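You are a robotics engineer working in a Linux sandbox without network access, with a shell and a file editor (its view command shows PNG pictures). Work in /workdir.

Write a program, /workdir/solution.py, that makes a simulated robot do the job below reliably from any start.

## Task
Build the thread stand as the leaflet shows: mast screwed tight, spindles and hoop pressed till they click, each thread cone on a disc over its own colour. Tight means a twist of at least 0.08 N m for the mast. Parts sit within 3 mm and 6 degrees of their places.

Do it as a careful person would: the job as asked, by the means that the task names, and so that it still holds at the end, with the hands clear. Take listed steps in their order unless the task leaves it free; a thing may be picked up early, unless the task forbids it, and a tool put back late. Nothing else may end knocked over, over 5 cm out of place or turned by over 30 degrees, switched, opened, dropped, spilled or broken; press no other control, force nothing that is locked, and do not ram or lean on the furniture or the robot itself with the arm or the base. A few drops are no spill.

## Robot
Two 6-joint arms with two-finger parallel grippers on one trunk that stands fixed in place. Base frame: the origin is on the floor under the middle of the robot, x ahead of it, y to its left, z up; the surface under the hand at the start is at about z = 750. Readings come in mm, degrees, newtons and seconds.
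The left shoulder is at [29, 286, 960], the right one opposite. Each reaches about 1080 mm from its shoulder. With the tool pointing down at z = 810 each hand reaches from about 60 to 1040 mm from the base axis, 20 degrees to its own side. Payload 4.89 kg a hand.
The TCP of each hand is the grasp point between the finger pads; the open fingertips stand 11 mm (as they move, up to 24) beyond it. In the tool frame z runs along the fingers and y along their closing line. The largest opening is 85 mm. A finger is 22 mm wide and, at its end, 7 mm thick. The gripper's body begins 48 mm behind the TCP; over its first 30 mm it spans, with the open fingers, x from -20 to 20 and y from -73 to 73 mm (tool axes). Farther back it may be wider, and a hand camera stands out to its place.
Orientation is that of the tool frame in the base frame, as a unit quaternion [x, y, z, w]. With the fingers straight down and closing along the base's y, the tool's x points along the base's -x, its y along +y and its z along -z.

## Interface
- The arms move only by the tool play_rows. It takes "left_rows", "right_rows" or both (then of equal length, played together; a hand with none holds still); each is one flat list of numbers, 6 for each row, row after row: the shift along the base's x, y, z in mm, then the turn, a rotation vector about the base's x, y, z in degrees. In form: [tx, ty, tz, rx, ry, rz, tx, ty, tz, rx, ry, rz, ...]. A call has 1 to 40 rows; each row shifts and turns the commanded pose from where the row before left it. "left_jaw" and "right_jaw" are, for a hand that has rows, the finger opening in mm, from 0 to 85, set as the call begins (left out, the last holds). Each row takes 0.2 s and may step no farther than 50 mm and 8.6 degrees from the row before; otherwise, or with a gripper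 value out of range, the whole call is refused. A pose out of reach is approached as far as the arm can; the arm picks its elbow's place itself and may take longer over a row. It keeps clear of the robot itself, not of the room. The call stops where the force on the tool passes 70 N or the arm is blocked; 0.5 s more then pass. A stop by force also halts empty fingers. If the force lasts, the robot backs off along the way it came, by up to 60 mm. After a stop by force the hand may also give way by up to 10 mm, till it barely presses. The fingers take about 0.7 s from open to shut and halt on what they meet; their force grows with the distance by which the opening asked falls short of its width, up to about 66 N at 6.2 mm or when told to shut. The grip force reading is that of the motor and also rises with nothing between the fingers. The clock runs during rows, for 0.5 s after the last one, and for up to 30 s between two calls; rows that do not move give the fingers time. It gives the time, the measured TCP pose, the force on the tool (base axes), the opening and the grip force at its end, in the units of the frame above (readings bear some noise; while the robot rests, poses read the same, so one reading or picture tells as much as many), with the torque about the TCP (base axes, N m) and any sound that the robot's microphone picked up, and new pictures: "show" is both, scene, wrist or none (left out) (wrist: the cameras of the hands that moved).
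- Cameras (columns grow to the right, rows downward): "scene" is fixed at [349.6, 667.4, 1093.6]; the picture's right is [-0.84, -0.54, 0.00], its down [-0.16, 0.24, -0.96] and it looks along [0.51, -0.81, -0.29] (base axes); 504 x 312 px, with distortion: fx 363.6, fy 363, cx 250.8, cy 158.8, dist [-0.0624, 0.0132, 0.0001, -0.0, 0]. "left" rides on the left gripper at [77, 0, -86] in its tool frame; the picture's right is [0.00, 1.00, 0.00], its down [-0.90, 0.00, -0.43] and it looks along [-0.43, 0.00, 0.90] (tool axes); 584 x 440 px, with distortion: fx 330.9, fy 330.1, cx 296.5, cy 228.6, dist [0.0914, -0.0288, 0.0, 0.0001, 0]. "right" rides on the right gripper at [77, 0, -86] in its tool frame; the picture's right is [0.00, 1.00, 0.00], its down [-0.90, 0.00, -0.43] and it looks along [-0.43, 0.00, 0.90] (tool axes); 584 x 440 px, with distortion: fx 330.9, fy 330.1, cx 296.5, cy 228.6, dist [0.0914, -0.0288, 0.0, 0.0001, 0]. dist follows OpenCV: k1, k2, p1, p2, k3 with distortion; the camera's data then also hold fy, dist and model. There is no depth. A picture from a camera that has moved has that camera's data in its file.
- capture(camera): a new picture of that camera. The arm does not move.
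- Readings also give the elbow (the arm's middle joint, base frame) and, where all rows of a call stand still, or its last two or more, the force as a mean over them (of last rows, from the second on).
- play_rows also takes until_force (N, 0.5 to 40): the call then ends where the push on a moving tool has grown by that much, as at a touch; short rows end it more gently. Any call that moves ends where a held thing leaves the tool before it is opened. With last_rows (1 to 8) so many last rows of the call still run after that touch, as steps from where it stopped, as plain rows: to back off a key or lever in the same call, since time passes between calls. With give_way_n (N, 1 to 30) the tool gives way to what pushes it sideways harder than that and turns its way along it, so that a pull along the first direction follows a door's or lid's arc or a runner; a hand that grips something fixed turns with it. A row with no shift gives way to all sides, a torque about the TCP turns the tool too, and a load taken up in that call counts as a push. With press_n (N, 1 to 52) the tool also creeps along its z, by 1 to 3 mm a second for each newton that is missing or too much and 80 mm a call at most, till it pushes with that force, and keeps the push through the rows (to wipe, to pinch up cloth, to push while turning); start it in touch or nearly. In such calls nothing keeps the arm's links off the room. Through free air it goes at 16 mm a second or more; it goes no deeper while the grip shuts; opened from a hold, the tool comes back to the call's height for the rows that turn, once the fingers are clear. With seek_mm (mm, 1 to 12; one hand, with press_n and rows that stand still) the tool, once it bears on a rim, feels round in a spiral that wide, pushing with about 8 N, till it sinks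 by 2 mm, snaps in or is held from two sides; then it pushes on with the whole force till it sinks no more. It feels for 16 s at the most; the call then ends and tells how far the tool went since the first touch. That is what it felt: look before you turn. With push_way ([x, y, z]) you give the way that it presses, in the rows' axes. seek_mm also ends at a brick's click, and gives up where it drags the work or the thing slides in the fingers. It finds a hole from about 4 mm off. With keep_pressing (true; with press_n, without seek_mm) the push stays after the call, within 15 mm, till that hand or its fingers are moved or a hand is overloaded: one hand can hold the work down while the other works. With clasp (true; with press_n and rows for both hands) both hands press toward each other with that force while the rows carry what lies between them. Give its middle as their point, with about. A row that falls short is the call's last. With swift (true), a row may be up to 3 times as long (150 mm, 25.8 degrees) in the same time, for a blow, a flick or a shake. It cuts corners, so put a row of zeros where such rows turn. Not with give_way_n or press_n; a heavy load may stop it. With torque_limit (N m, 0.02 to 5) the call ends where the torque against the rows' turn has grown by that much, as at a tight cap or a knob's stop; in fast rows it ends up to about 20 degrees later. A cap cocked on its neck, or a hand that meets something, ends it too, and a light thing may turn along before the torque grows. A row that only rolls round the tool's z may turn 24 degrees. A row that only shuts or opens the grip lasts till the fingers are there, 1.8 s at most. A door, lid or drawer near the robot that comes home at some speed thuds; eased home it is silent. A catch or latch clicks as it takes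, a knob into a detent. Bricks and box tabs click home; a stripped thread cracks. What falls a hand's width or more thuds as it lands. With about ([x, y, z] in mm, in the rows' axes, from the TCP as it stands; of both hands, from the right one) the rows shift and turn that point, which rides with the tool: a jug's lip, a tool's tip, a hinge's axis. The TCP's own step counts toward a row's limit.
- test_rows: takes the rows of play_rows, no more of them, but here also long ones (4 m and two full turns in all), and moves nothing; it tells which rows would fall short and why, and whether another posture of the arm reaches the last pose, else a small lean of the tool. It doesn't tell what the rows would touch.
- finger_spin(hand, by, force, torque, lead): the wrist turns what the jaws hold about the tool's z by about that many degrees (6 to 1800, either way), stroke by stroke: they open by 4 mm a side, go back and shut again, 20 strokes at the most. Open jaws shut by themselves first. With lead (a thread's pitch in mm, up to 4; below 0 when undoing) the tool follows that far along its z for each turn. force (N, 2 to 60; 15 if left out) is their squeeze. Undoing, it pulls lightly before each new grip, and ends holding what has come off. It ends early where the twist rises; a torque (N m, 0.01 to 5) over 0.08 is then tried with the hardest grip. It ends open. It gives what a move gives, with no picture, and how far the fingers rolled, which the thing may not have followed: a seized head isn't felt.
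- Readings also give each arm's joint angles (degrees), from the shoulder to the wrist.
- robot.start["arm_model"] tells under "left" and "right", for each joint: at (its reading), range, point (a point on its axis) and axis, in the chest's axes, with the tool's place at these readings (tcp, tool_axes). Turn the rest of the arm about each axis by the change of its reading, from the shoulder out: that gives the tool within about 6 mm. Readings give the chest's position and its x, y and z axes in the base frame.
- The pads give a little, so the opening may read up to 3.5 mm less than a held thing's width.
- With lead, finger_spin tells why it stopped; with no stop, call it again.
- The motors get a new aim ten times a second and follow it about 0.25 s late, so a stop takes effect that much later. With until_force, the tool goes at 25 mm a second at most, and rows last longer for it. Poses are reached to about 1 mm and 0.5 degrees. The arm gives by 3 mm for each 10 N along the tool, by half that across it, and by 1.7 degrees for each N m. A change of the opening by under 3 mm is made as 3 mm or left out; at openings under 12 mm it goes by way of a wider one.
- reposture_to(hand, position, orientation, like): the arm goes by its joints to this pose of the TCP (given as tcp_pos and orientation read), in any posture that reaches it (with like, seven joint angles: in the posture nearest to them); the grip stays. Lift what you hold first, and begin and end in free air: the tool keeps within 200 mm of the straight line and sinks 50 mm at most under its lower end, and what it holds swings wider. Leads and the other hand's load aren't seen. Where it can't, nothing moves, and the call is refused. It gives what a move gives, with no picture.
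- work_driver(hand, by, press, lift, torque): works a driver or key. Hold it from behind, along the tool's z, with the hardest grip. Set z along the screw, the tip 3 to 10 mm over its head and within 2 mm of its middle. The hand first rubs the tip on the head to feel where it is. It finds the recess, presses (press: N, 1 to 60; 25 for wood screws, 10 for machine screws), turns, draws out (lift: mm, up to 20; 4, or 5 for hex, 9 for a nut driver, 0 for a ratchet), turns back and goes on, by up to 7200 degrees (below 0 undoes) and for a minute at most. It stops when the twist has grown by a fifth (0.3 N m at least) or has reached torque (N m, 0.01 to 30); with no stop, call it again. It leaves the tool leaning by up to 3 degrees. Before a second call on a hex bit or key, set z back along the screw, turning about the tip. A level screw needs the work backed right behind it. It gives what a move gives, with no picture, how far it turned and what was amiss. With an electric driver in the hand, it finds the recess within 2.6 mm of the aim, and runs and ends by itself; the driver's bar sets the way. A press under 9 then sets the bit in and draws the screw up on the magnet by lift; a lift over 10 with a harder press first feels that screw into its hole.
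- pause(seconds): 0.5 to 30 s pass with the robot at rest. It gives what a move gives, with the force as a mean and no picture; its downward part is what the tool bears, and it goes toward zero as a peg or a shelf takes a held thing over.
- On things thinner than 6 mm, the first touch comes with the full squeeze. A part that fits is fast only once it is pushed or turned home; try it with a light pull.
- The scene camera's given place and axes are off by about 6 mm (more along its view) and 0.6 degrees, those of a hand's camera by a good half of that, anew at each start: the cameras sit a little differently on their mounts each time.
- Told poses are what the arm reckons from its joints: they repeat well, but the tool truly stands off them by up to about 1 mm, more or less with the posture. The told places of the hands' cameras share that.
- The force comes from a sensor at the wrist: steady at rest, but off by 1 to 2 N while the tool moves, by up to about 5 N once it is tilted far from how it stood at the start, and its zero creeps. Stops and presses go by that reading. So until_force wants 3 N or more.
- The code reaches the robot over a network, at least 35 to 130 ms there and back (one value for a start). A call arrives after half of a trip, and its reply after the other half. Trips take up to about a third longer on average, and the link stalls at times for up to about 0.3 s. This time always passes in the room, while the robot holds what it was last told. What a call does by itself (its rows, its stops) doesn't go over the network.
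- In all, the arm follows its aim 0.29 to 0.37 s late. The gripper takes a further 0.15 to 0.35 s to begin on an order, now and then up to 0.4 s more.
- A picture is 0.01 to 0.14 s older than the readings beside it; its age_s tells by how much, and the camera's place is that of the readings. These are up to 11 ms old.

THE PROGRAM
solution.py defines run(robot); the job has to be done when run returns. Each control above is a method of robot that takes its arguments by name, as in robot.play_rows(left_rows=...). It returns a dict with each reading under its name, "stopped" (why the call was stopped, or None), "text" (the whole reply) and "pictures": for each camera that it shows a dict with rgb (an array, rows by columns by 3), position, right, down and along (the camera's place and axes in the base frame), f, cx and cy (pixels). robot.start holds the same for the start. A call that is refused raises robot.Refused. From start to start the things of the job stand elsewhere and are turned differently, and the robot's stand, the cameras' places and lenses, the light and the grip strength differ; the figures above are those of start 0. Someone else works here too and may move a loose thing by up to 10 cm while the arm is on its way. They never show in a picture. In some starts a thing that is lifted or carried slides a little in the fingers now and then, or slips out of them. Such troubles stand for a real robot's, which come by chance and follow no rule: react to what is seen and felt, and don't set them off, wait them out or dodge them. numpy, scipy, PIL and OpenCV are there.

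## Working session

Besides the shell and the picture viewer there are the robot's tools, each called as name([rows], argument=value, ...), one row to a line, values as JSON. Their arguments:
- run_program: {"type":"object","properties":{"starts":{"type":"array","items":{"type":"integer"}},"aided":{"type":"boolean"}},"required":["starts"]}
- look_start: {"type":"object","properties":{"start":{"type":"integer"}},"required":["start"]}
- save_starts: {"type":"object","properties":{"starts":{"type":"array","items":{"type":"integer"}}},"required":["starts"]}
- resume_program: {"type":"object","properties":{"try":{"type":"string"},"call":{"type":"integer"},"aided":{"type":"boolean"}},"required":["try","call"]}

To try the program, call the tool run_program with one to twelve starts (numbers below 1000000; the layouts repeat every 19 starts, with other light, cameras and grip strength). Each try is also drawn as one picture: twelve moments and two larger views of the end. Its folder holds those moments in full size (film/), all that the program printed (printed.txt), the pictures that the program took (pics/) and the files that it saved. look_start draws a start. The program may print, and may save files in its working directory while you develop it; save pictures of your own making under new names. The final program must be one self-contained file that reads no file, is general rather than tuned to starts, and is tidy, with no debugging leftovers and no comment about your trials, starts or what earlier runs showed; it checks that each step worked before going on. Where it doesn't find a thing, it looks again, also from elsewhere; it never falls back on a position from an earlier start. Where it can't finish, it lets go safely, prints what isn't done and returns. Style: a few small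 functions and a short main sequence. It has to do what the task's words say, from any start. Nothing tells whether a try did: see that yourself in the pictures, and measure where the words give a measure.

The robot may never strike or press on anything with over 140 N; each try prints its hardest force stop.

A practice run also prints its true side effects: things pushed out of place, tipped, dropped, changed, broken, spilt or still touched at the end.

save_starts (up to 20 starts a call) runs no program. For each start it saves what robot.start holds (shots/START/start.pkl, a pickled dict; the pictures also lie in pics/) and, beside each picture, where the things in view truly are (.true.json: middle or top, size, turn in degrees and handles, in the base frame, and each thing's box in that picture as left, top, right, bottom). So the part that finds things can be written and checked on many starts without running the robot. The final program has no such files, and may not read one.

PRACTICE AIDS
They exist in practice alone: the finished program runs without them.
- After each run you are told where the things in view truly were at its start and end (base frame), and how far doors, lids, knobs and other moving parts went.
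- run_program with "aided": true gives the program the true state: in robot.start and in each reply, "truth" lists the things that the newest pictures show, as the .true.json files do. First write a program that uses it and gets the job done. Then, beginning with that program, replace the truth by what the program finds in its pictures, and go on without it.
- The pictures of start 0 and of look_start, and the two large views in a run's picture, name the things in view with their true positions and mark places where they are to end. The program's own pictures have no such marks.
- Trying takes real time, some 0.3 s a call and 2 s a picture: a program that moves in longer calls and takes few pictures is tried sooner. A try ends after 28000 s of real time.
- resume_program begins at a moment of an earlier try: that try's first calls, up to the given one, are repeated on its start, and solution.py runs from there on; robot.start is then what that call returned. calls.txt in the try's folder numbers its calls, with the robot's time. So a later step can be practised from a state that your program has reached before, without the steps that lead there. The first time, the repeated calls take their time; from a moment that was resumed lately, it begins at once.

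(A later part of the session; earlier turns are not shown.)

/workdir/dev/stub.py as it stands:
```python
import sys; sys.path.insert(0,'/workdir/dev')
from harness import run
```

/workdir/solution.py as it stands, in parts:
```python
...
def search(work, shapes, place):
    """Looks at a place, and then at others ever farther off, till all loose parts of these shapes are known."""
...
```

run_program(starts=[1008,1010,1012,1014,1016,1017,1020,1021,1023,1007])

```text
start 1008: the program ran to its end; ended at 1146 s after 435 calls; force stops 0; side effects: none; picture: runs/024_start1008/film.png
truly, at the start (base frame, mm): thread stand base middle [718.0, 33.0, 768.0], turned -91.0 degrees; cone disc middle [547.0, 325.0, 763.0], turned -90.0 degrees; purple thread cone middle [756.0, 258.0, 792.0], turned 3.0 degrees; cone disc middle [546.0, 257.0, 763.0], turned -90.0 degrees; yellow thread cone middle [689.0, 343.0, 792.0], turned -72.0 degrees; cone disc middle [546.0, 189.0, 763.0], turned -90.0 degrees; green thread cone middle [773.0, 188.0, 792.0], turned -90.0 degrees; cone disc middle [619.0, 325.0, 763.0], turned -90.0 degrees; cream thread cone middle [701.0, 189.0, 792.0], turned -90.0 degrees; cone disc middle [618.0, 257.0, 763.0], turned -90.0 degrees; red thread cone middle [774.0, 324.0, 792.0], turned -90.0 degrees; cone disc middle [618.0, 189.0, 763.0], turned -90.0 degrees; blue thread cone middle [682.0, 277.0, 792.0], turned -113.0 degrees; spindle middle [661.0, -150.0, 813.0], turned -90.0 degrees; spindle middle [661.0, -200.0, 813.0], turned -90.0 degrees; spindle middle [661.0, -250.0, 813.0], turned -90.0 degrees
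truly, at the end (base frame, mm): thread stand base middle [718.0, 33.0, 768.0], turned -91.0 degrees; cone disc middle [718.0, 97.0, 786.0], turned 101.0 degrees; purple thread cone middle [662.0, 66.0, 825.0], turned -29.0 degrees; cone disc middle [774.0, 64.0, 786.0], turned -167.0 degrees; yellow thread cone middle [662.0, 3.0, 826.0], turned -136.0 degrees; cone disc middle [772.0, 0.0, 786.0], turned 132.0 degrees; green thread cone middle [716.0, -32.0, 826.0], turned 149.0 degrees; cone disc middle [716.0, -31.0, 786.0], turned -13.0 degrees; cream thread cone middle [772.0, 0.0, 826.0], turned -92.0 degrees; cone disc middle [662.0, 3.0, 786.0], turned -104.0 degrees; red thread cone middle [773.0, 64.0, 826.0], turned 48.0 degrees; cone disc middle [663.0, 66.0, 786.0], turned -153.0 degrees; blue thread cone middle [718.0, 96.0, 825.0], turned 155.0 degrees; spindle middle [772.0, 0.0, 817.0], turned -130.0 degrees; spindle middle [663.0, 66.0, 817.0], turned -122.0 degrees; spindle middle [717.0, -31.0, 817.0], turned -131.0 degrees
The stand is built.

start 1010: the program ran to its end; ended at 1185 s after 447 calls; force stops 0; side effects: none; picture: runs/024_start1010/film.png
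truly, at the start (base frame, mm): thread stand base middle [814.0, -95.0, 768.0], turned -92.0 degrees; cone disc middle [650.0, 218.0, 763.0], turned -90.0 degrees; purple thread cone middle [877.0, 150.0, 792.0], turned -90.0 degrees; cone disc middle [633.0, 153.0, 763.0], turned -110.0 degrees; yellow thread cone middle [800.0, 249.0, 792.0], turned -14.0 degrees; cone disc middle [650.0, 82.0, 763.0], turned -90.0 degrees; green thread cone middle [877.0, 82.0, 792.0], turned -90.0 degrees; cone disc middle [722.0, 218.0, 763.0], turned -90.0 degrees; cream thread cone middle [805.0, 82.0, 792.0], turned -90.0 degrees; cone disc middle [722.0, 150.0, 763.0], turned -90.0 degrees; red thread cone middle [877.0, 218.0, 792.0], turned -90.0 degrees; cone disc middle [740.0, 88.0, 763.0], turned 64.0 degrees; blue thread cone middle [818.0, 189.0, 792.0], turned -5.0 degrees; spindle middle [765.0, -250.0, 813.0], turned -90.0 degrees; spindle middle [765.0, -300.0, 813.0], turned -90.0 degrees; spindle middle [765.0, -350.0, 813.0], turned -90.0 degrees
truly, at the end (base frame, mm): thread stand base middle [679.0, -89.0, 768.0], turned -93.0 degrees; cone disc middle [684.0, -25.0, 786.0], turned 116.0 degrees; purple thread cone middle [625.0, -54.0, 826.0], turned -113.0 degrees; cone disc middle [737.0, -61.0, 786.0], turned 171.0 degrees; yellow thread cone middle [623.0, -118.0, 826.0], turned -68.0 degrees; cone disc middle [626.0, -54.0, 786.0], turned -124.0 degrees; green thread cone middle [676.0, -153.0, 826.0], turned -4.0 degrees; cone disc middle [676.0, -153.0, 786.0], turned -74.0 degrees; cream thread cone middle [733.0, -124.0, 826.0], turned -83.0 degrees; cone disc middle [623.0, -118.0, 786.0], turned -13.0 degrees; red thread cone middle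 [738.0, -61.0, 826.0], turned -154.0 degrees; cone disc middle [733.0, -125.0, 786.0], turned 78.0 degrees; blue thread cone middle [684.0, -26.0, 825.0], turned 75.0 degrees; spindle middle [683.0, -25.0, 817.0], turned -85.0 degrees; spindle middle [737.0, -60.0, 817.0], turned -163.0 degrees; spindle middle [622.0, -118.0, 817.0], turned -63.0 degrees
Trouble: the disc slipped out of the fingers.
The stand is built.

start 1012: the program ran to its end; ended at 1208 s after 457 calls; force stops 0; side effects: none; picture: runs/024_start1012/film.png
truly, at the start (base frame, mm): thread stand base middle [725.0, -41.0, 768.0], turned -4.0 degrees; cone disc middle [628.0, 311.0, 760.0], turned -24.0 degrees; purple thread cone middle [877.0, 200.0, 792.0], turned -90.0 degrees; cone disc middle [650.0, 200.0, 763.0], turned -90.0 degrees; yellow thread cone middle [788.0, 290.0, 792.0], turned 162.0 degrees; cone disc middle [650.0, 132.0, 763.0], turned -90.0 degrees; green thread cone middle [877.0, 132.0, 792.0], turned -90.0 degrees; cone disc middle [722.0, 268.0, 763.0], turned -90.0 degrees; cream thread cone middle [805.0, 132.0, 792.0], turned -90.0 degrees; cone disc middle [722.0, 200.0, 763.0], turned -90.0 degrees; red thread cone middle [877.0, 268.0, 792.0], turned -90.0 degrees; cone disc middle [722.0, 132.0, 763.0], turned -90.0 degrees; blue thread cone middle [805.0, 200.0, 792.0], turned -90.0 degrees; spindle middle [765.0, -200.0, 813.0], turned -90.0 degrees; spindle middle [765.0, -250.0, 813.0], turned -90.0 degrees; spindle middle [765.0, -300.0, 813.0], turned -90.0 degrees
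truly, at the end (base frame, mm): thread stand base middle [716.0, -42.0, 768.0], turned -4.0 degrees; cone disc middle [744.0, -99.0, 786.0], turned 14.0 degrees; purple thread cone middle [681.0, -96.0, 825.0], turned 152.0 degrees; cone disc middle [752.0, 11.0, 786.0], turned 147.0 degrees; yellow thread cone middle [745.0, -98.0, 825.0], turned 47.0 degrees; cone disc middle [781.0, -46.0, 786.0], turned 9.0 degrees; green thread cone middle [780.0, -45.0, 826.0], turned -120.0 degrees; cone disc middle [681.0, -95.0, 786.0], turned -83.0 degrees; cream thread cone middle [752.0, 11.0, 826.0], turned -114.0 degrees; cone disc middle [652.0, -37.0, 786.0], turned -139.0 degrees; red thread cone middle [688.0, 17.0, 825.0], turned 175.0 degrees; cone disc middle [689.0, 16.0, 786.0], turned 163.0 degrees; blue thread cone middle [652.0, -37.0, 825.0], turned -85.0 degrees; spindle middle [752.0, 11.0, 817.0], turned -27.0 degrees; spindle middle [780.0, -46.0, 817.0], turned -4.0 degrees; spindle middle [745.0, -99.0, 817.0], turned -114.0 degrees
Trouble: the cone slipped out of the fingers.
The stand is built.

start 1014: the program ran to its end; ended at 1253 s after 494 calls; force stops 0; side effects: none; picture: runs/024_start1014/film.png
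truly, at the start (base frame, mm): thread stand base middle [787.0, 30.0, 768.0], turned -92.0 degrees; cone disc middle [600.0, 318.0, 763.0], turned -90.0 degrees; purple thread cone middle [815.0, 251.0, 792.0], turned -157.0 degrees; cone disc middle [600.0, 250.0, 763.0], turned -90.0 degrees; yellow thread cone middle [747.0, 374.0, 790.0], turned 69.0 degrees; cone disc middle [600.0, 182.0, 763.0], turned -90.0 degrees; green thread cone middle [827.0, 182.0, 792.0], turned -90.0 degrees; cone disc middle [672.0, 318.0, 763.0], turned -90.0 degrees; cream thread cone middle [755.0, 182.0, 792.0], turned -90.0 degrees; cone disc middle [672.0, 250.0, 763.0], turned -90.0 degrees; red thread cone middle [827.0, 318.0, 792.0], turned -90.0 degrees; cone disc middle [672.0, 182.0, 763.0], turned -90.0 degrees; blue thread cone middle [755.0, 250.0, 792.0], turned -90.0 degrees; spindle middle [715.0, -150.0, 813.0], turned -90.0 degrees; spindle middle [715.0, -200.0, 813.0], turned -90.0 degrees; spindle middle [715.0, -250.0, 813.0], turned -90.0 degrees
truly, at the end (base frame, mm): thread stand base middle [726.0, 27.0, 768.0], turned -87.0 degrees; purple thread cone middle [668.0, 57.0, 826.0], turned 176.0 degrees; yellow thread cone middle [674.0, -7.0, 826.0], turned 167.0 degrees; cone disc middle [669.0, 56.0, 786.0], turned -129.0 degrees; green thread cone middle [729.0, -37.0, 826.0], turned -7.0 degrees; cone disc middle [672.0, -7.0, 786.0], turned -94.0 degrees; cream thread cone middle [782.0, -2.0, 825.0], turned -87.0 degrees; cone disc middle [729.0, -37.0, 786.0], turned 35.0 degrees; red thread cone middle [779.0, 62.0, 825.0], turned -136.0 degrees; cone disc middle [783.0, -1.0, 786.0], turned 16.0 degrees; blue thread cone middle [721.0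, 91.0, 826.0], turned -97.0 degrees; mast middle [726.0, 27.0, 869.0], turned -90.0 degrees; guide hoop middle [726.0, 27.0, 961.0], turned 33.0 degrees; thread board middle [715.0, 250.0, 754.0], turned -90.0 degrees; box lid middle [859.0, 516.0, 850.0], turned -91.0 degrees; spindle board middle [710.0, -220.0, 769.0], turned -90.0 degrees
The stand is built.

start 1016: the program ran to its end; ended at 1202 s after 475 calls; force stops 0; side effects: none; picture: runs/024_start1016/film.png
truly, at the start (base frame, mm): thread stand base middle [866.0, 20.0, 768.0], turned -91.0 degrees; cone disc middle [700.0, 318.0, 763.0], turned -90.0 degrees; purple thread cone middle [927.0, 250.0, 792.0], turned -90.0 degrees; cone disc middle [700.0, 250.0, 763.0], turned -90.0 degrees; yellow thread cone middle [855.0, 318.0, 792.0], turned -90.0 degrees; cone disc middle [700.0, 182.0, 763.0], turned -90.0 degrees; green thread cone middle [942.0, 184.0, 792.0], turned -99.0 degrees; cone disc middle [772.0, 318.0, 763.0], turned -90.0 degrees; cream thread cone middle [855.0, 182.0, 792.0], turned -90.0 degrees; cone disc middle [772.0, 250.0, 763.0], turned -90.0 degrees; red thread cone middle [919.0, 349.0, 792.0], turned 5.0 degrees; cone disc middle [772.0, 182.0, 763.0], turned -90.0 degrees; blue thread cone middle [836.0, 249.0, 792.0], turned -159.0 degrees; spindle middle [815.0, -150.0, 813.0], turned -90.0 degrees; spindle middle [815.0, -200.0, 813.0], turned -90.0 degrees; spindle middle [815.0, -250.0, 813.0], turned -90.0 degrees
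truly, at the end (base frame, mm): thread stand base middle [734.0, 16.0, 768.0], turned -87.0 degrees; cone disc middle [678.0, 45.0, 786.0], turned 155.0 degrees; purple thread cone middle [676.0, 45.0, 826.0], turned -106.0 degrees; cone disc middle [731.0, 80.0, 786.0], turned 153.0 degrees; yellow thread cone middle [682.0, -20.0, 826.0], turned -127.0 degrees; cone disc middle [788.0, 51.0, 786.0], turned 80.0 degrees; green thread cone middle [738.0, -49.0, 826.0], turned -6.0 degrees; cone disc middle [791.0, -13.0, 786.0], turned -104.0 degrees; cream thread cone middle [791.0, -13.0, 826.0], turned -97.0 degrees; cone disc middle [738.0, -48.0, 786.0], turned -40.0 degrees; red thread cone middle [788.0, 51.0, 826.0], turned -81.0 degrees; cone disc middle [681.0, -20.0, 786.0], turned -14.0 degrees; blue thread cone middle [732.0, 80.0, 826.0], turned 124.0 degrees; spindle middle [788.0, 51.0, 817.0], turned -157.0 degrees; spindle middle [731.0, 80.0, 817.0], turned -127.0 degrees; spindle middle [791.0, -13.0, 817.0], turned -77.0 degrees
The stand is built.

start 1017: the program ran to its end; ended at 1245 s after 471 calls; force stops 2, the hardest at 70 N; side effects: none; picture: runs/024_start1017/film.png
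truly, at the start (base frame, mm): thread stand base middle [878.0, 10.0, 768.0], turned -92.0 degrees; cone disc middle [686.0, 349.0, 763.0], turned 140.0 degrees; purple thread cone middle [927.0, 250.0, 792.0], turned -90.0 degrees; cone disc middle [700.0, 250.0, 763.0], turned -90.0 degrees; yellow thread cone middle [855.0, 318.0, 792.0], turned -90.0 degrees; cone disc middle [700.0, 182.0, 763.0], turned -90.0 degrees; green thread cone middle [927.0, 182.0, 792.0], turned -90.0 degrees; cone disc middle [772.0, 318.0, 763.0], turned -90.0 degrees; cream thread cone middle [855.0, 182.0, 792.0], turned -90.0 degrees; cone disc middle [772.0, 250.0, 763.0], turned -90.0 degrees; red thread cone middle [946.0, 342.0, 792.0], turned 5.0 degrees; cone disc middle [772.0, 182.0, 763.0], turned -90.0 degrees; blue thread cone middle [855.0, 250.0, 792.0], turned -90.0 degrees; spindle middle [798.0, -149.0, 813.0], turned -89.0 degrees; spindle middle [799.0, -199.0, 813.0], turned -89.0 degrees; spindle middle [800.0, -249.0, 813.0], turned -89.0 degrees
truly, at the end (base frame, mm): thread stand base middle [741.0, 2.0, 768.0], turned -87.0 degrees; cone disc middle [795.0, 36.0, 786.0], turned -89.0 degrees; purple thread cone middle [684.0, 30.0, 826.0], turned -108.0 degrees; cone disc middle [684.0, 31.0, 786.0], turned -116.0 degrees; yellow thread cone middle [687.0, -33.0, 826.0], turned -118.0 degrees; cone disc middle [738.0, 65.0, 786.0], turned 136.0 degrees; green thread cone middle [744.0, -62.0, 826.0], turned 12.0 degrees; cone disc middle [798.0, -28.0, 786.0], turned 136.0 degrees; cream thread cone middle [798.0, -27.0, 826.0], turned -58.0 degrees; cone disc middle [744.0, -62.0, 786.0], turned -18.0 degrees; red thread cone middle [794.0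, 37.0, 826.0], turned 67.0 degrees; cone disc middle [687.0, -33.0, 786.0], turned -55.0 degrees; blue thread cone middle [739.0, 65.0, 826.0], turned -87.0 degrees; spindle middle [795.0, 37.0, 817.0], turned -146.0 degrees; spindle middle [738.0, 66.0, 817.0], turned 4.0 degrees; spindle middle [684.0, 31.0, 817.0], turned -25.0 degrees
Trouble: the disc is not where it was.
The stand is built.

start 1020: the program ran to its end; ended at 1157 s after 413 calls; force stops 0; side effects: none; picture: runs/024_start1020/film.png
truly, at the start (base frame, mm): thread stand base middle [835.0, -102.0, 768.0], turned -91.0 degrees; cone disc middle [644.0, 207.0, 763.0], turned -173.0 degrees; purple thread cone middle [877.0, 150.0, 792.0], turned -90.0 degrees; cone disc middle [650.0, 150.0, 763.0], turned -90.0 degrees; yellow thread cone middle [782.0, 275.0, 789.0], turned -109.0 degrees; cone disc middle [650.0, 82.0, 763.0], turned -90.0 degrees; green thread cone middle [877.0, 82.0, 792.0], turned -90.0 degrees; cone disc middle [722.0, 218.0, 763.0], turned -90.0 degrees; cream thread cone middle [805.0, 82.0, 792.0], turned -90.0 degrees; cone disc middle [722.0, 150.0, 763.0], turned -90.0 degrees; red thread cone middle [877.0, 218.0, 792.0], turned -90.0 degrees; cone disc middle [722.0, 82.0, 763.0], turned -90.0 degrees; blue thread cone middle [805.0, 150.0, 792.0], turned -90.0 degrees; spindle middle [765.0, -250.0, 813.0], turned -90.0 degrees; spindle middle [765.0, -300.0, 813.0], turned -90.0 degrees; spindle middle [765.0, -350.0, 813.0], turned -90.0 degrees
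truly, at the end (base frame, mm): thread stand base middle [675.0, -95.0, 768.0], turned -93.0 degrees; cone disc middle [644.0, 207.0, 763.0], turned -173.0 degrees; purple thread cone middle [877.0, 150.0, 792.0], turned -90.0 degrees; cone disc middle [650.0, 150.0, 763.0], turned -90.0 degrees; yellow thread cone middle [782.0, 275.0, 789.0], turned -109.0 degrees; cone disc middle [650.0, 82.0, 763.0], turned -90.0 degrees; green thread cone middle [877.0, 82.0, 792.0], turned -90.0 degrees; cone disc middle [722.0, 218.0, 763.0], turned -90.0 degrees; cream thread cone middle [805.0, 82.0, 792.0], turned -90.0 degrees; cone disc middle [722.0, 150.0, 763.0], turned -90.0 degrees; red thread cone middle [877.0, 218.0, 792.0], turned -90.0 degrees; cone disc middle [722.0, 82.0, 763.0], turned -90.0 degrees; blue thread cone middle [805.0, 150.0, 792.0], turned -90.0 degrees; spindle middle [679.0, -31.0, 817.0], turned -54.0 degrees; spindle middle [729.0, -130.0, 817.0], turned -113.0 degrees; spindle middle [732.0, -66.0, 817.0], turned 166.0 degrees
Trouble: the spindle is not on its seat.
Trouble: there is no spindle to be had.
Trouble: there is no spindle to be had.
Trouble: there is no spindle to be had.
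Trouble: there is no spindle to be had.
Trouble: there is no spindle to be had.
Trouble: there is no spindle to be had.
Trouble: there is no spindle to be had.
Trouble: there is no spindle to be had.
Not mounted: spindle, disc, disc, disc, disc, disc, disc, cone, cone, cone, cone, cone, cone, hoop.

start 1021: the program ran to its end; ended at 1187 s after 455 calls; force stops 0; side effects: none; picture: runs/024_start1021/film.png
truly, at the start (base frame, mm): thread stand base middle [887.0, -83.0, 768.0], turned -97.0 degrees; cone disc middle [705.0, 237.0, 763.0], turned 153.0 degrees; purple thread cone middle [927.0, 150.0, 792.0], turned -90.0 degrees; cone disc middle [700.0, 150.0, 763.0], turned -90.0 degrees; yellow thread cone middle [855.0, 218.0, 792.0], turned -90.0 degrees; cone disc middle [700.0, 82.0, 763.0], turned -90.0 degrees; green thread cone middle [927.0, 82.0, 792.0], turned -90.0 degrees; cone disc middle [772.0, 218.0, 763.0], turned -90.0 degrees; cream thread cone middle [855.0, 82.0, 792.0], turned -90.0 degrees; cone disc middle [772.0, 150.0, 763.0], turned -90.0 degrees; red thread cone middle [923.0, 247.0, 792.0], turned 58.0 degrees; cone disc middle [772.0, 82.0, 763.0], turned -90.0 degrees; blue thread cone middle [855.0, 150.0, 792.0], turned -90.0 degrees; spindle middle [806.0, -248.0, 813.0], turned -87.0 degrees; spindle middle [808.0, -298.0, 813.0], turned -87.0 degrees; spindle middle [811.0, -348.0, 813.0], turned -87.0 degrees
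truly, at the end (base frame, mm): thread stand base middle [694.0, -70.0, 768.0], turned -97.0 degrees; cone disc middle [643.0, -31.0, 786.0], turned -2.0 degrees; purple thread cone middle [644.0, -32.0, 825.0], turned -110.0 degrees; cone disc middle [703.0, -7.0, 786.0], turned 173.0 degrees; yellow thread cone middle [636.0, -95.0, 826.0], turned -136.0 degrees; cone disc middle [754.0, -45.0, 786.0], turned 130.0 degrees; green thread cone middle [687.0, -134.0, 826.0], turned 4.0 degrees; cone disc middle [746.0, -109.0, 786.0], turned 47.0 degrees; cream thread cone middle [746.0, -110.0, 826.0], turned -7.0 degrees; cone disc middle [687.0, -134.0, 786.0], turned -50.0 degrees; red thread cone middle [754.0, -45.0, 826.0], turned 129.0 degrees; cone disc middle [636.0, -96.0, 786.0], turned -23.0 degrees; blue thread cone middle [703.0, -7.0, 825.0], turned -22.0 degrees; spindle middle [753.0, -45.0, 817.0], turned -74.0 degrees; spindle middle [702.0, -7.0, 817.0], turned 167.0 degrees; spindle middle [643.0, -32.0, 817.0], turned -164.0 degrees
Trouble: the right hand did not get to its place: stopped in row 18 (right hand): the held thing left the tool; the commanded pose is now the measured one.
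The stand is built.

start 1023: the program ran to its end; ended at 1245 s after 462 calls; force stops 0; side effects: none; picture: runs/024_start1023/film.png
truly, at the start (base frame, mm): thread stand base middle [879.0, 15.0, 768.0], turned -94.0 degrees; cone disc middle [700.0, 318.0, 763.0], turned -90.0 degrees; purple thread cone middle [927.0, 250.0, 792.0], turned -90.0 degrees; cone disc middle [700.0, 250.0, 763.0], turned -90.0 degrees; yellow thread cone middle [855.0, 318.0, 792.0], turned -90.0 degrees; cone disc middle [700.0, 182.0, 763.0], turned -90.0 degrees; green thread cone middle [935.0, 163.0, 792.0], turned 77.0 degrees; cone disc middle [772.0, 318.0, 763.0], turned -90.0 degrees; cream thread cone middle [855.0, 182.0, 792.0], turned -90.0 degrees; cone disc middle [786.0, 248.0, 763.0], turned -124.0 degrees; red thread cone middle [927.0, 318.0, 792.0], turned -90.0 degrees; cone disc middle [762.0, 174.0, 763.0], turned -88.0 degrees; blue thread cone middle [856.0, 239.0, 792.0], turned -91.0 degrees; spindle middle [805.0, -153.0, 813.0], turned -90.0 degrees; spindle middle [805.0, -203.0, 813.0], turned -90.0 degrees; spindle middle [805.0, -253.0, 813.0], turned -90.0 degrees
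truly, at the end (base frame, mm): thread stand base middle [739.0, 10.0, 768.0], turned -87.0 degrees; cone disc middle [681.0, 38.0, 786.0], turned 163.0 degrees; purple thread cone middle [682.0, 39.0, 826.0], turned -97.0 degrees; cone disc middle [735.0, 74.0, 786.0], turned 135.0 degrees; yellow thread cone middle [686.0, -26.0, 826.0], turned -133.0 degrees; cone disc middle [792.0, 45.0, 786.0], turned 92.0 degrees; green thread cone middle [743.0, -54.0, 826.0], turned 170.0 degrees; cone disc middle [743.0, -54.0, 786.0], turned -58.0 degrees; cream thread cone middle [796.0, -19.0, 825.0], turned -56.0 degrees; cone disc middle [796.0, -19.0, 786.0], turned 165.0 degrees; red thread cone middle [792.0, 45.0, 825.0], turned 44.0 degrees; cone disc middle [686.0, -26.0, 786.0], turned -55.0 degrees; blue thread cone middle [735.0, 74.0, 825.0], turned 133.0 degrees; spindle middle [735.0, 74.0, 817.0], turned -126.0 degrees; spindle middle [792.0, 45.0, 817.0], turned -156.0 degrees; spindle middle [682.0, 39.0, 817.0], turned -79.0 degrees
Trouble: the spindle slipped out of the fingers.
The stand is built.

start 1007: the program ran to its end; ended at 1140 s after 414 calls; force stops 0; side effects: none; picture: runs/024_start1007/film.png
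truly, at the start (base frame, mm): thread stand base middle [826.0, -34.0, 768.0], turned -79.0 degrees; cone disc middle [650.0, 268.0, 763.0], turned -90.0 degrees; purple thread cone middle [877.0, 200.0, 792.0], turned -90.0 degrees; cone disc middle [650.0, 200.0, 763.0], turned -90.0 degrees; yellow thread cone middle [805.0, 268.0, 792.0], turned -90.0 degrees; cone disc middle [635.0, 126.0, 763.0], turned 176.0 degrees; green thread cone middle [877.0, 132.0, 792.0], turned -90.0 degrees; cone disc middle [712.0, 277.0, 763.0], turned -155.0 degrees; cream thread cone middle [805.0, 132.0, 792.0], turned -90.0 degrees; cone disc middle [722.0, 200.0, 763.0], turned -90.0 degrees; red thread cone middle [860.0, 283.0, 792.0], turned 86.0 degrees; cone disc middle [722.0, 132.0, 763.0], turned -90.0 degrees; blue thread cone middle [805.0, 200.0, 792.0], turned -90.0 degrees; spindle middle [765.0, -200.0, 813.0], turned -90.0 degrees; spindle middle [765.0, -250.0, 813.0], turned -90.0 degrees; spindle middle [765.0, -300.0, 813.0], turned -90.0 degrees
truly, at the end (base frame, mm): thread stand base middle [724.0, -30.0, 768.0], turned -75.0 degrees; cone disc middle [707.0, 32.0, 786.0], turned 136.0 degrees; purple thread cone middle [662.0, -13.0, 826.0], turned -95.0 degrees; cone disc middle [770.0, 15.0, 786.0], turned 90.0 degrees; yellow thread cone middle [678.0, -75.0, 825.0], turned -136.0 degrees; cone disc middle [786.0, -47.0, 786.0], turned 111.0 degrees; green thread cone middle [740.0, -92.0, 825.0], turned -46.0 degrees; cone disc middle [662.0, -13.0, 786.0], turned 108.0 degrees; cream thread cone middle [785.0, -47.0, 825.0], turned -46.0 degrees; cone disc middle [740.0, -91.0, 786.0], turned -46.0 degrees; red thread cone middle [770.0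, 16.0, 826.0], turned -110.0 degrees; cone disc middle [678.0, -74.0, 786.0], turned -8.0 degrees; blue thread cone middle [708.0, 33.0, 825.0], turned 164.0 degrees; spindle middle [707.0, 32.0, 817.0], turned -126.0 degrees; spindle middle [785.0, -47.0, 817.0], turned -105.0 degrees; spindle middle [769.0, 15.0, 817.0], turned -86.0 degrees
The stand is built.
```

```bash
cd /workdir; dev/keep 024_start1020; dev/keep 024_start1021; ls runs/024_start1020 runs/024_start1020/film; ls runs/024_start1020/pics | grep png | tr '\n' ' ' | cut -c1-1500; awk '{printf "%s:%s:%s ",$1,$2,substr($4,1,4)}' runs/024_start1020/calls.txt | cut -c1-4200 | tail -c 2400
```

```text
1.3G	/workdir/keep
1.3G	/workdir/keep
runs/024_start1020:
calls.txt
film
film.png
pics
printed.txt
solution.py

runs/024_start1020/film:
00_0s.png
01_29s.png
02_82s.png
03_120s.png
04_153s.png
05_194s.png
06_374s.png
07_470s.png
08_587s.png
09_726s.png
10_1006s.png
11_1157s.png
000_left.png 000_right.png 000_scene.png 004_right.png 007_right.png 009_right.png 012_right.png 014_right.png 019_left.png 022_left.png 024_left.png 027_left.png 029_left.png 032_left.png 034_left.png 037_left.png 041_right.png 044_right.png 046_right.png 049_right.png 058_right.png 063_left.png 065_left.png 068_left.png 070_left.png 073_left.png 075_left.png 078_left.png 082_right.png 084_right.png 087_right.png 089_right.png 091_right.png 094_right.png 096_right.png 098_right.png 101_right.png 105_right.png 107_right.png 129_right.png 131_right.png 135_right.png 138_right.png 146_right.png 149_right.png 153_right.png 155_right.png 174_right.png 176_right.png 180_right.png 182_right.png 202_right.png 204_right.png 208_right.png 210_right.png 257_right.png 259_right.png 261_right.png 263_right.png 265_right.png 267_right.png 269_right.png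 272_right.png 274_right.png 276_right.png 280_right.png 282_right.png 301_right.png 303_right.png 308_right.png 310_right.png 330_right.png 332_right.png 334_right.png 336_right.png 338_right.png 340_right.png 342_right.png 344_right.png 349_right.png 351_right.png 353_right.png 355_right.png 357_right.png 359_right.png 361_right.png 363_right.png 368_right.png 370_right.png 372_right.png 374_right.png 376_right.png 378_right.png 380_right.png 382_right.png 387_right.png 389_right.png 391_right.png 393_right.png 395_right.png 397_right.png 399_right.png 401_right.png 406_right.png 408_right.png 410_right.png 412_right.png 414_right.png 416_
ay 131:472.9:play 132:475.8:play 133:477.8:play 134:480.1:play 135:483.2:play 136:490.3:play 137:491.7:play 138:493.0:play 139:494.5:play 140:497.6:play 141:497.6:capt 142:502.5:play 143:502.5:capt 144:505.1:play 145:506.8:play 146:508.4:play 147:508.4:capt 148:514.4:play 149:514.5:capt 150:517.0:play 151:518.8:play 152:522.7:play 153:524.1:play 154:525.4:play 155:526.7:play 156:528.1:play 157:529.4:play 158:531.9:play 159:533.9:play 160:535.8:play 161:538.9:play 162:546.0:play 163:547.3:play 164:548.7:play 165:550.2:play 166:556.6:play 167:556.7:capt 168:561.5:play 169:561.5:capt 170:563.9:play 171:565.6:play 172:567.2:play 173:567.2:capt 174:573.6:play 175:573.6:capt 176:576.2:play 177:577.7:play 178:581.6:play 179:582.9:play 180:584.3:play 181:585.6:play 182:587.0:play 183:588.9:play 184:590.3:play 185:594.3:play 186:595.6:play 187:596.9:play 188:598.3:play 189:599.6:play 190:601.5:play 191:603.0:play 192:606.9:play 193:608.3:play 194:609.6:play 195:611.0:play 196:612.3:play 197:614.2:play 198:615.7:play 199:619.6:play 200:621.0:play 201:622.3:play 202:623.6:play 203:625.0:play 204:626.9:play 205:628.4:play 206:632.3:play 207:633.7:play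 208:635.0:play 209:636.3:play 210:637.7:play 211:639.0:play 212:641.4:play 213:643.3:play 214:645.7:play 215:649.2:play 216:651.5:play 217:653.5:play 218:656.2:play 219:656.3:capt 220:659.9:play 221:659.9:capt 222:663.5:play 223:663.6:capt 224:667.2:play 225:667.2:capt 226:676.6:play 227:676.7:capt 228:680.9:play 229:681.0:capt 230:684.4:play 231:684.4:capt 232:689.0:play 233:689.1:capt 234:700.9:play 235:700.9:capt 236:705.7:play 237:705.8:capt 238:708.3:play 239:710.1:play 240:711.6:play 241:711.7:capt 242:716.7:play 243:716.8:capt 244:719.3:play 245:721.0:play 246:724.9:play 247:726.3:play 248:727.6:play 249:729.0:play 250:730.3:play 251:731.6:play 252:734.0:play 253:735.9:play 254:738.1:play 255:741.0:play 256:748.1:play 257:749.4:play 258:750.8:play 259:752.3:play 260:758.1:play 261:758.1:capt 262:762.9:play 263:763.0:capt 264:765.4:play 265:767.1:play 266:768.6:play 267:768.7:capt 268:773.5:play 269:773.6:capt 270:776.1:play 271:777.9:play 272:781.8:play 273:783.1:play 274:784.5:play 275:785.8:play 276:787.1:play 277:789.9:play 278:791.8:play 279:794.2:play 280:797.1:play 281:804.2:play 282:805.5:play 283:806.9:play 284:808.4:play 285:811.4:play 286:813.3:play 287:815.9:play 288:815.9:capt 289:819.5:play 290:819.6:c
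```

View /workdir/runs/024_start1020/film.png

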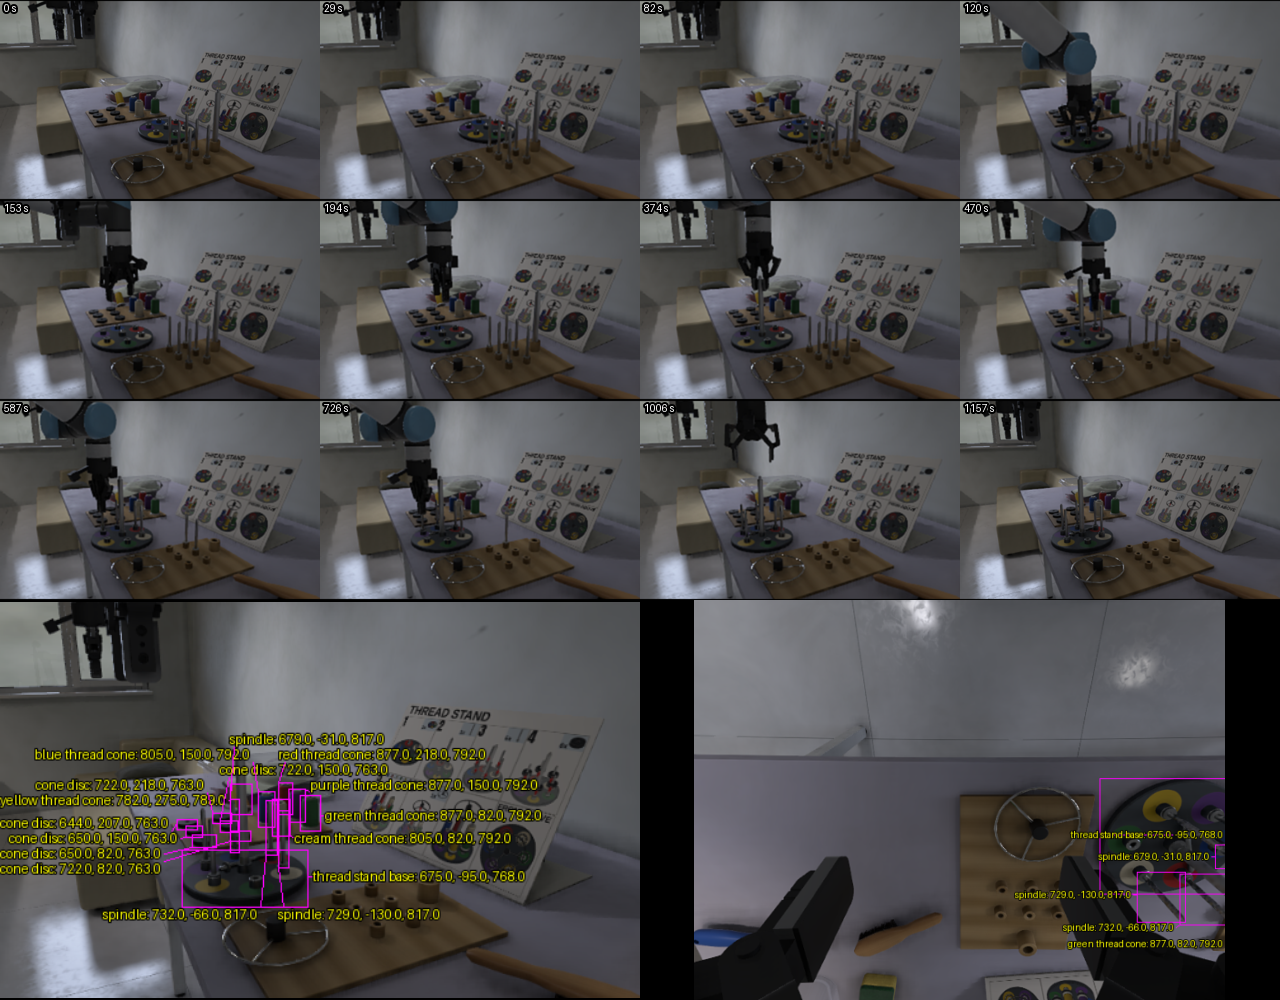

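```bash
cd /workdir; cat > tmp/s.py <<'EOF'
import cv2,sys,glob,numpy as np
d=sys.argv[1]; ims=[cv2.imread(glob.glob(d+'/pics/%03d_*.png'%int(n))[0]) for n in sys.argv[3:]]
c=int(sys.argv[2]); ims=[cv2.convertScaleAbs(i,alpha=1.5) for i in ims]
while len(ims)%c: ims.append(ims[0]*0)
cv2.imwrite('/workdir/tmp/a.png',np.vstack([np.hstack(ims[i:i+c]) for i in range(0,len(ims),c)]))
EOF
dev/py tmp/s.py runs/024_start1020 2 210 257 267 269
```

```text
(no output)
```

View /workdir/tmp/a.png

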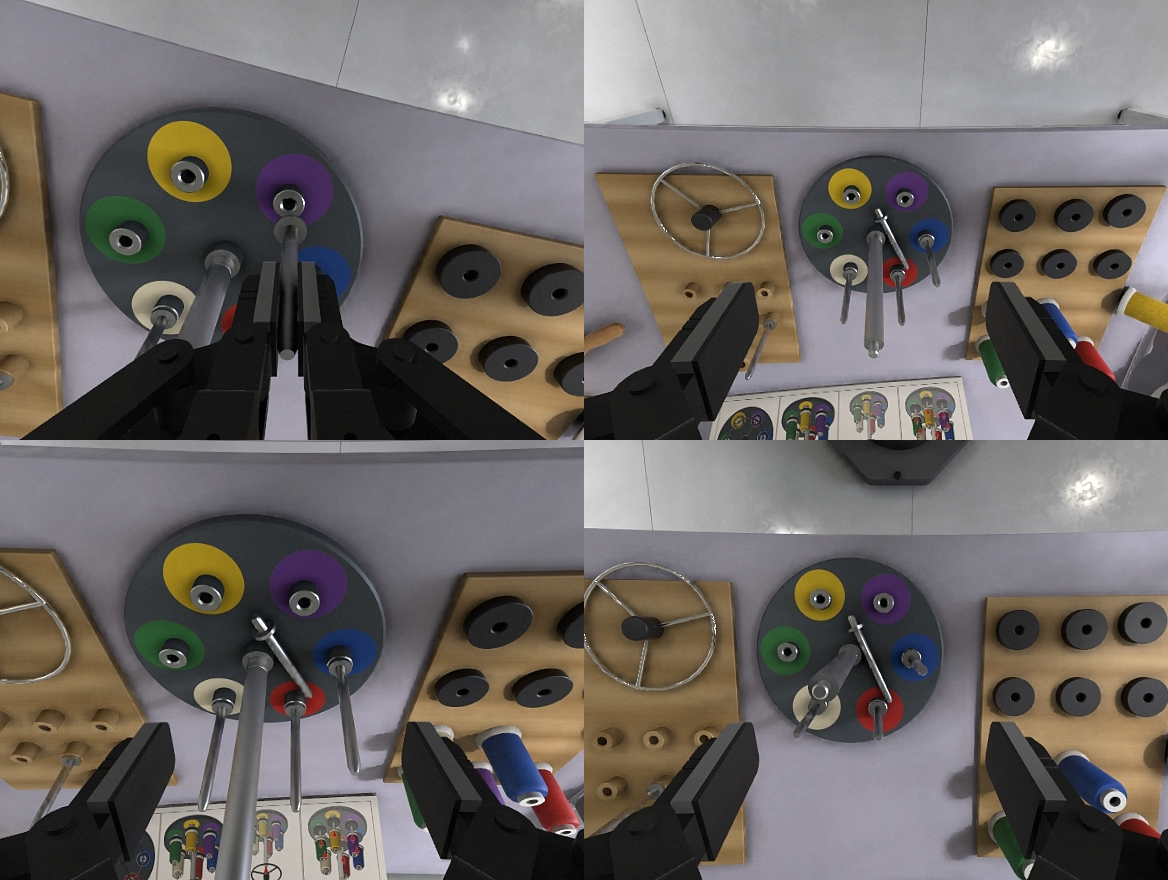

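```bash
cd /workdir; cp dev/stub.py solution.py; echo '{"shapes":["mast","spindle"],"limit":1100}' > dev/conf.json; grep -h "is_caught\|^lower" runs/023*/log.txt runs/01[789]*/log.txt | sort | uniq -c; grep -h -B3 "is_caught" runs/02*/log.txt runs/01[789]*/log.txt | python3 -c "
import sys,re,numpy as np
F=[]
for l in sys.stdin:
    m=re.search(r' h(-?\d+) l\d+ F \[(.*?)\]',l)
    if m: h=np.radians(float(m.group(1))); F.append(np.array(m.group(2).split(),float)@[-np.sin(h),np.cos(h),0])
    if l.startswith('is_caught'): print('%.1f'%(F[-2]-F[-3]),end=' ')
"
```

```text
      9 is_caught False 
     39 is_caught True 
     65 lower False 
    483 lower True 
2.1 2.1 1.9 3.4 9.3 9.2 1.4 2.2 0.5 1.7 0.4 7.3 8.4 8.7 6.5 8.3 6.0 6.6 9.0 7.2 7.2 8.4 6.9 7.5 7.2 7.7 7.1 7.2 8.3 8.2 8.0 7.6 8.8 8.9 8.2 7.1 7.2 7.1 8.9 7.4 7.1 9.1 7.6 8.4 8.3 6.7 7.6 7.6 3.0 0.3 1.0 1.9 0.4 -0.1 0.1 0.8 2.8 8.6 7.9 8.3 9.0 7.8 7.5 8.8 7.5 8.4 8.0 
```

run_program(starts=[1020], aided=true)

```text
start 1020: the program ran to its end; ended at 1102 s after 368 calls; force stops 0; side effects: spindle4 is still touched; picture: runs/025_start1020/film.png
truly, at the start (base frame, mm): thread stand base middle [835.0, -102.0, 768.0], turned -91.0 degrees; cone disc middle [644.0, 207.0, 763.0], turned -173.0 degrees; purple thread cone middle [877.0, 150.0, 792.0], turned -90.0 degrees; cone disc middle [650.0, 150.0, 763.0], turned -90.0 degrees; yellow thread cone middle [782.0, 275.0, 789.0], turned -109.0 degrees; cone disc middle [650.0, 82.0, 763.0], turned -90.0 degrees; green thread cone middle [877.0, 82.0, 792.0], turned -90.0 degrees; cone disc middle [722.0, 218.0, 763.0], turned -90.0 degrees; cream thread cone middle [805.0, 82.0, 792.0], turned -90.0 degrees; cone disc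 middle [722.0, 150.0, 763.0], turned -90.0 degrees; red thread cone middle [877.0, 218.0, 792.0], turned -90.0 degrees; cone disc middle [722.0, 82.0, 763.0], turned -90.0 degrees; blue thread cone middle [805.0, 150.0, 792.0], turned -90.0 degrees; spindle middle [765.0, -250.0, 813.0], turned -90.0 degrees; spindle middle [765.0, -300.0, 813.0], turned -90.0 degrees; spindle middle [765.0, -350.0, 813.0], turned -90.0 degrees
truly, at the end (base frame, mm): thread stand base middle [674.0, -95.0, 768.0], turned -93.0 degrees; cone disc middle [644.0, 207.0, 763.0], turned -173.0 degrees; purple thread cone middle [877.0, 150.0, 792.0], turned -90.0 degrees; cone disc middle [650.0, 150.0, 763.0], turned -90.0 degrees; yellow thread cone middle [782.0, 275.0, 789.0], turned -109.0 degrees; cone disc middle [650.0, 82.0, 763.0], turned -90.0 degrees; green thread cone middle [877.0, 82.0, 792.0], turned -90.0 degrees; cone disc middle [722.0, 218.0, 763.0], turned -90.0 degrees; cream thread cone middle [805.0, 82.0, 792.0], turned -90.0 degrees; cone disc middle [722.0, 150.0, 763.0], turned -90.0 degrees; red thread cone middle [877.0, 218.0, 792.0], turned -90.0 degrees; cone disc middle [722.0, 82.0, 763.0], turned -90.0 degrees; blue thread cone middle [805.0, 150.0, 792.0], turned -90.0 degrees; spindle middle [732.0, -66.0, 817.0], turned -114.0 degrees; spindle middle [935.0, -25.0, 757.0], turned 159.0 degrees; spindle middle [729.0, -130.0, 817.0], turned 6.0 degrees
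t553 Trouble: the spindle is not on its seat.
^^^^
  File "/workdir/dev/harness.py", line 27, in play_rows
    return play(**kw)
  File "/workdir/dev/harness.py", line 36, in call
    if r['clock']>CONF.get('limit',3000): raise RuntimeError('cut off')
                                          ^^^^^^^^^^^^^^^^^^^^^^^^^^^^^
RuntimeError: cut off
```

```bash
cd /workdir; dev/keep 025 >/dev/null; dev/v 025_start1020 "not on its seat" 0 62 0 150
```

```text
 #127 t467 r press_n=30 rows=32 [729.3 -128.0 891.8] h-4 l1 F [-3.5 -0.9 31.3] w 0.0 24.1 ['heard: snap']
 #128 t468 r rows=3 [728.4 -128.4 892.1] h-4 l0 F [0.7 0.3 10.1] w 0.0 23.8 
 #129 t470 r rows=3 [727.6 -128.5 892.0] h-4 l0 F [-0.3 -0.1 4.5] w 0.0 24.4 
 #130 t471 r rows=4 [727.6 -128.4 930.1] h-4 l0 F [0.0 0.2 -0.5] w 0.0 27.1 
plan spindle[765.7 -298.3 762.0] l0 h-0 err[0.7 1.7 0.0] -> right held [0.0 0.0 88.5] t0 
 #131 t474 r rows=12 jaw=23.8 [765.8 -298.8 920.6] h50 l1 F [0.3 0.0 0.5] w 24.1 0.1 
#132 recheck spindle[765.7 -298.2 762.0] l0 h-0 err[0.7 1.8 0.0] d[-0.0 0.0] m0.56 
 #133 t479 r uf=5 rows=20 [765.8 -297.6 851.1] h50 l0 F [0.4 0.2 0.6] w 24.1 0.0 
#134 recheck spindle[765.7 -297.7 762.0] l0 h-0 err[0.7 2.3 0.0] d[0.1 0.6] m0.59 
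 #135 t482 r rows=6 jaw=0.0 [765.8 -297.8 851.1] h50 l0 F [0.6 -0.3 0.6] w 8.1 33.6 
 #136 t484 r uf=12 rows=5 [765.9 -297.9 862.7] h50 l0 F [0.3 0.2 -0.4] w 8.1 34.5 
 #137 t485 r rows=4 [765.7 -297.5 895.8] h50 l0 F [0.0 -0.1 -0.1] w 8.1 33.7 
#138 fit_load n1 gain 0.00 d[0.3 1.0 -0.5] sw0.3 [0.73, 0.32, 0.63] spindle[764.8 -296.7 807.2] l0 h0 err[0.8 2.2 0.2] (0.6s)
 #139 t491 r rows=20 [731.7 -64.5 886.0] h-4 l0 F [0.0 0.1 0.3] w 8.1 34.0 
#140 fit_load n1 gain 0.00 d[1.0 1.0 1.0] sw0.7 [0.65, 0.51, 0.61] spindle[730.5 -64.0 795.9] l1 h-54 err[1.3 1.3 -1.1] (0.6s)
check_base True base[674.5 -93.1 750.0] l0 h-34 err[0.5 1.9 0.0] m0.70 
hover rest [731.9 -64.8 861.1] (0.9s)
 #141 t493 r rows=6 [731.9 -64.7 871.7] h-4 l0 F [0.2 0.2 0.4] w 8.1 33.5 
 #142 t495 r uf=5 rows=8 [731.9 -64.7 866.8] h-4 l0 F [0.3 0.2 1.8] w 8.1 34.0 ["row 5: touch; the commanded pose now lies on the row's line, as far a
 #143 t499 r press_n=15.3 rows=16 [733.0 -65.0 866.6] h-4 l0 F [1.0 0.0 13.7] w 8.1 34.0 
 #144 t500 r rows=3 [732.8 -64.8 866.6] h-4 l0 F [0.8 -1.2 6.5] w 8.1 34.2 
 #145 t501 r rows=3 [732.5 -61.9 866.7] h-4 l0 F [0.6 -1.4 4.3] w 8.1 34.3 
 #146 t503 r rows=3 [732.0 -67.6 866.8] h-4 l0 F [0.5 1.6 4.5] w 8.1 33.8 
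 #147 t504 r rows=3 [732.7 -65.9 866.6] h-4 l0 F [-0.5 -2.2 6.2] w 8.1 33.6 
is_caught False 
lower False 
 #148 t506 r rows=6 [732.7 -64.4 869.0] h-4 l1 F [-0.1 -0.1 -0.2] w 8.1 33.5 
 #149 t507 r uf=5 rows=7 [732.7 -63.9 866.6] h-4 l0 F [-0.3 -0.1 1.7] w 8.1 34.1 ["row 4: touch; the commanded pose now lies on the row's line, as far
 #150 t511 r press_n=15.3 rows=16 [733.5 -63.7 866.7] h-4 l0 F [-0.1 -1.3 15.5] w 8.1 34.4 
 #151 t513 r rows=3 [733.3 -64.1 866.7] h-4 l1 F [0.1 0.8 6.3] w 8.1 33.6 
 #152 t514 r rows=3 [733.5 -61.8 866.9] h-4 l0 F [0.2 -1.7 4.2] w 8.1 33.7 
 #153 t515 r rows=3 [732.6 -66.7 866.4] h-4 l0 F [0.1 1.9 4.5] w 8.1 33.6 
 #154 t517 r rows=3 [732.5 -65.3 866.6] h-4 l0 F [-0.3 -1.7 6.7] w 8.1 33.7 
is_caught False 
lower False 
 #155 t518 r rows=6 [732.0 -62.2 868.5] h-4 l0 F [0.2 0.3 -0.1] w 8.1 33.2 
 #156 t520 r uf=5 rows=7 [732.2 -62.2 866.7] h-4 l0 F [0.6 0.3 1.3] w 8.1 34.1 ["row 4: touch; the commanded pose now lies on the row's line, as far a
 #157 t524 r press_n=15.3 rows=16 [732.9 -62.2 866.5] h-4 l0 F [-1.1 -1.2 15.7] w 8.1 33.3 
 #158 t525 r rows=3 [732.6 -62.7 866.5] h-4 l0 F [1.1 1.6 4.2] w 8.1 34.0 
 #159 t526 r rows=3 [731.9 -60.4 866.5] h-4 l0 F [0.9 -1.4 2.8] w 8.1 33.9 
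 #160 t528 r rows=3 [731.5 -65.5 866.3] h-4 l1 F [0.0 2.3 3.1] w 8.1 34.0 
 #161 t529 r rows=3 [731.8 -63.9 866.4] h-4 l0 F [-0.1 -2.1 5.3] w 8.1 33.8 
is_caught False 
lower False 
 #162 t531 r rows=6 [730.6 -63.6 870.0] h-4 l1 F [0.2 0.4 -0.2] w 8.1 33.7 
 #163 t532 r uf=5 rows=7 [730.6 -63.3 866.1] h-4 l0 F [0.1 0.1 1.6] w 8.1 34.4 ["row 4: touch; the commanded pose now lies on the row's line, as far a
 #164 t536 r press_n=15.5 rows=16 [731.3 -63.5 866.2] h-4 l0 F [-0.5 0.9 16.0] w 8.1 34.1 
 #165 t538 r rows=3 [730.8 -63.7 866.2] h-4 l1 F [1.8 0.7 3.4] w 8.1 33.8 
 #166 t539 r rows=3 [731.2 -62.0 866.3] h-4 l0 F [0.3 -2.6 4.5] w 8.1 34.0 
 #167 t540 r rows=3 [730.6 -65.7 866.2] h-4 l1 F [0.6 2.4 3.2] w 8.1 33.2 
 #168 t542 r rows=3 [730.8 -64.4 866.3] h-4 l0 F [-0.1 -2.1 6.5] w 8.1 34.0 
is_caught True 
lower True 
 #169 t543 r rows=3 [730.1 -64.4 866.4] h-4 l0 F [0.4 0.5 0.6] w 8.1 33.7 
 #170 t545 r rows=6 jaw=23.8 [730.1 -64.4 866.4] h-4 l0 F [0.5 0.4 0.3] w 23.5 0.1 
 #171 t547 r rows=6 [729.8 -64.5 935.9] h-4 l0 F [0.2 0.0 -0.2] w 23.5 0.0 
 #172 t549 r rows=6 jaw=0.0 [732.5 -64.7 922.2] h-4 l0 F [0.2 0.5 0.5] w 0.0 26.9 
 #173 t553 r uf=5 rows=14 [731.4 -64.3 889.2] h-4 l0 F [0.0 0.6 0.7] w 0.0 27.9 
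PRINT Trouble: the spindle is not on its seat.
```

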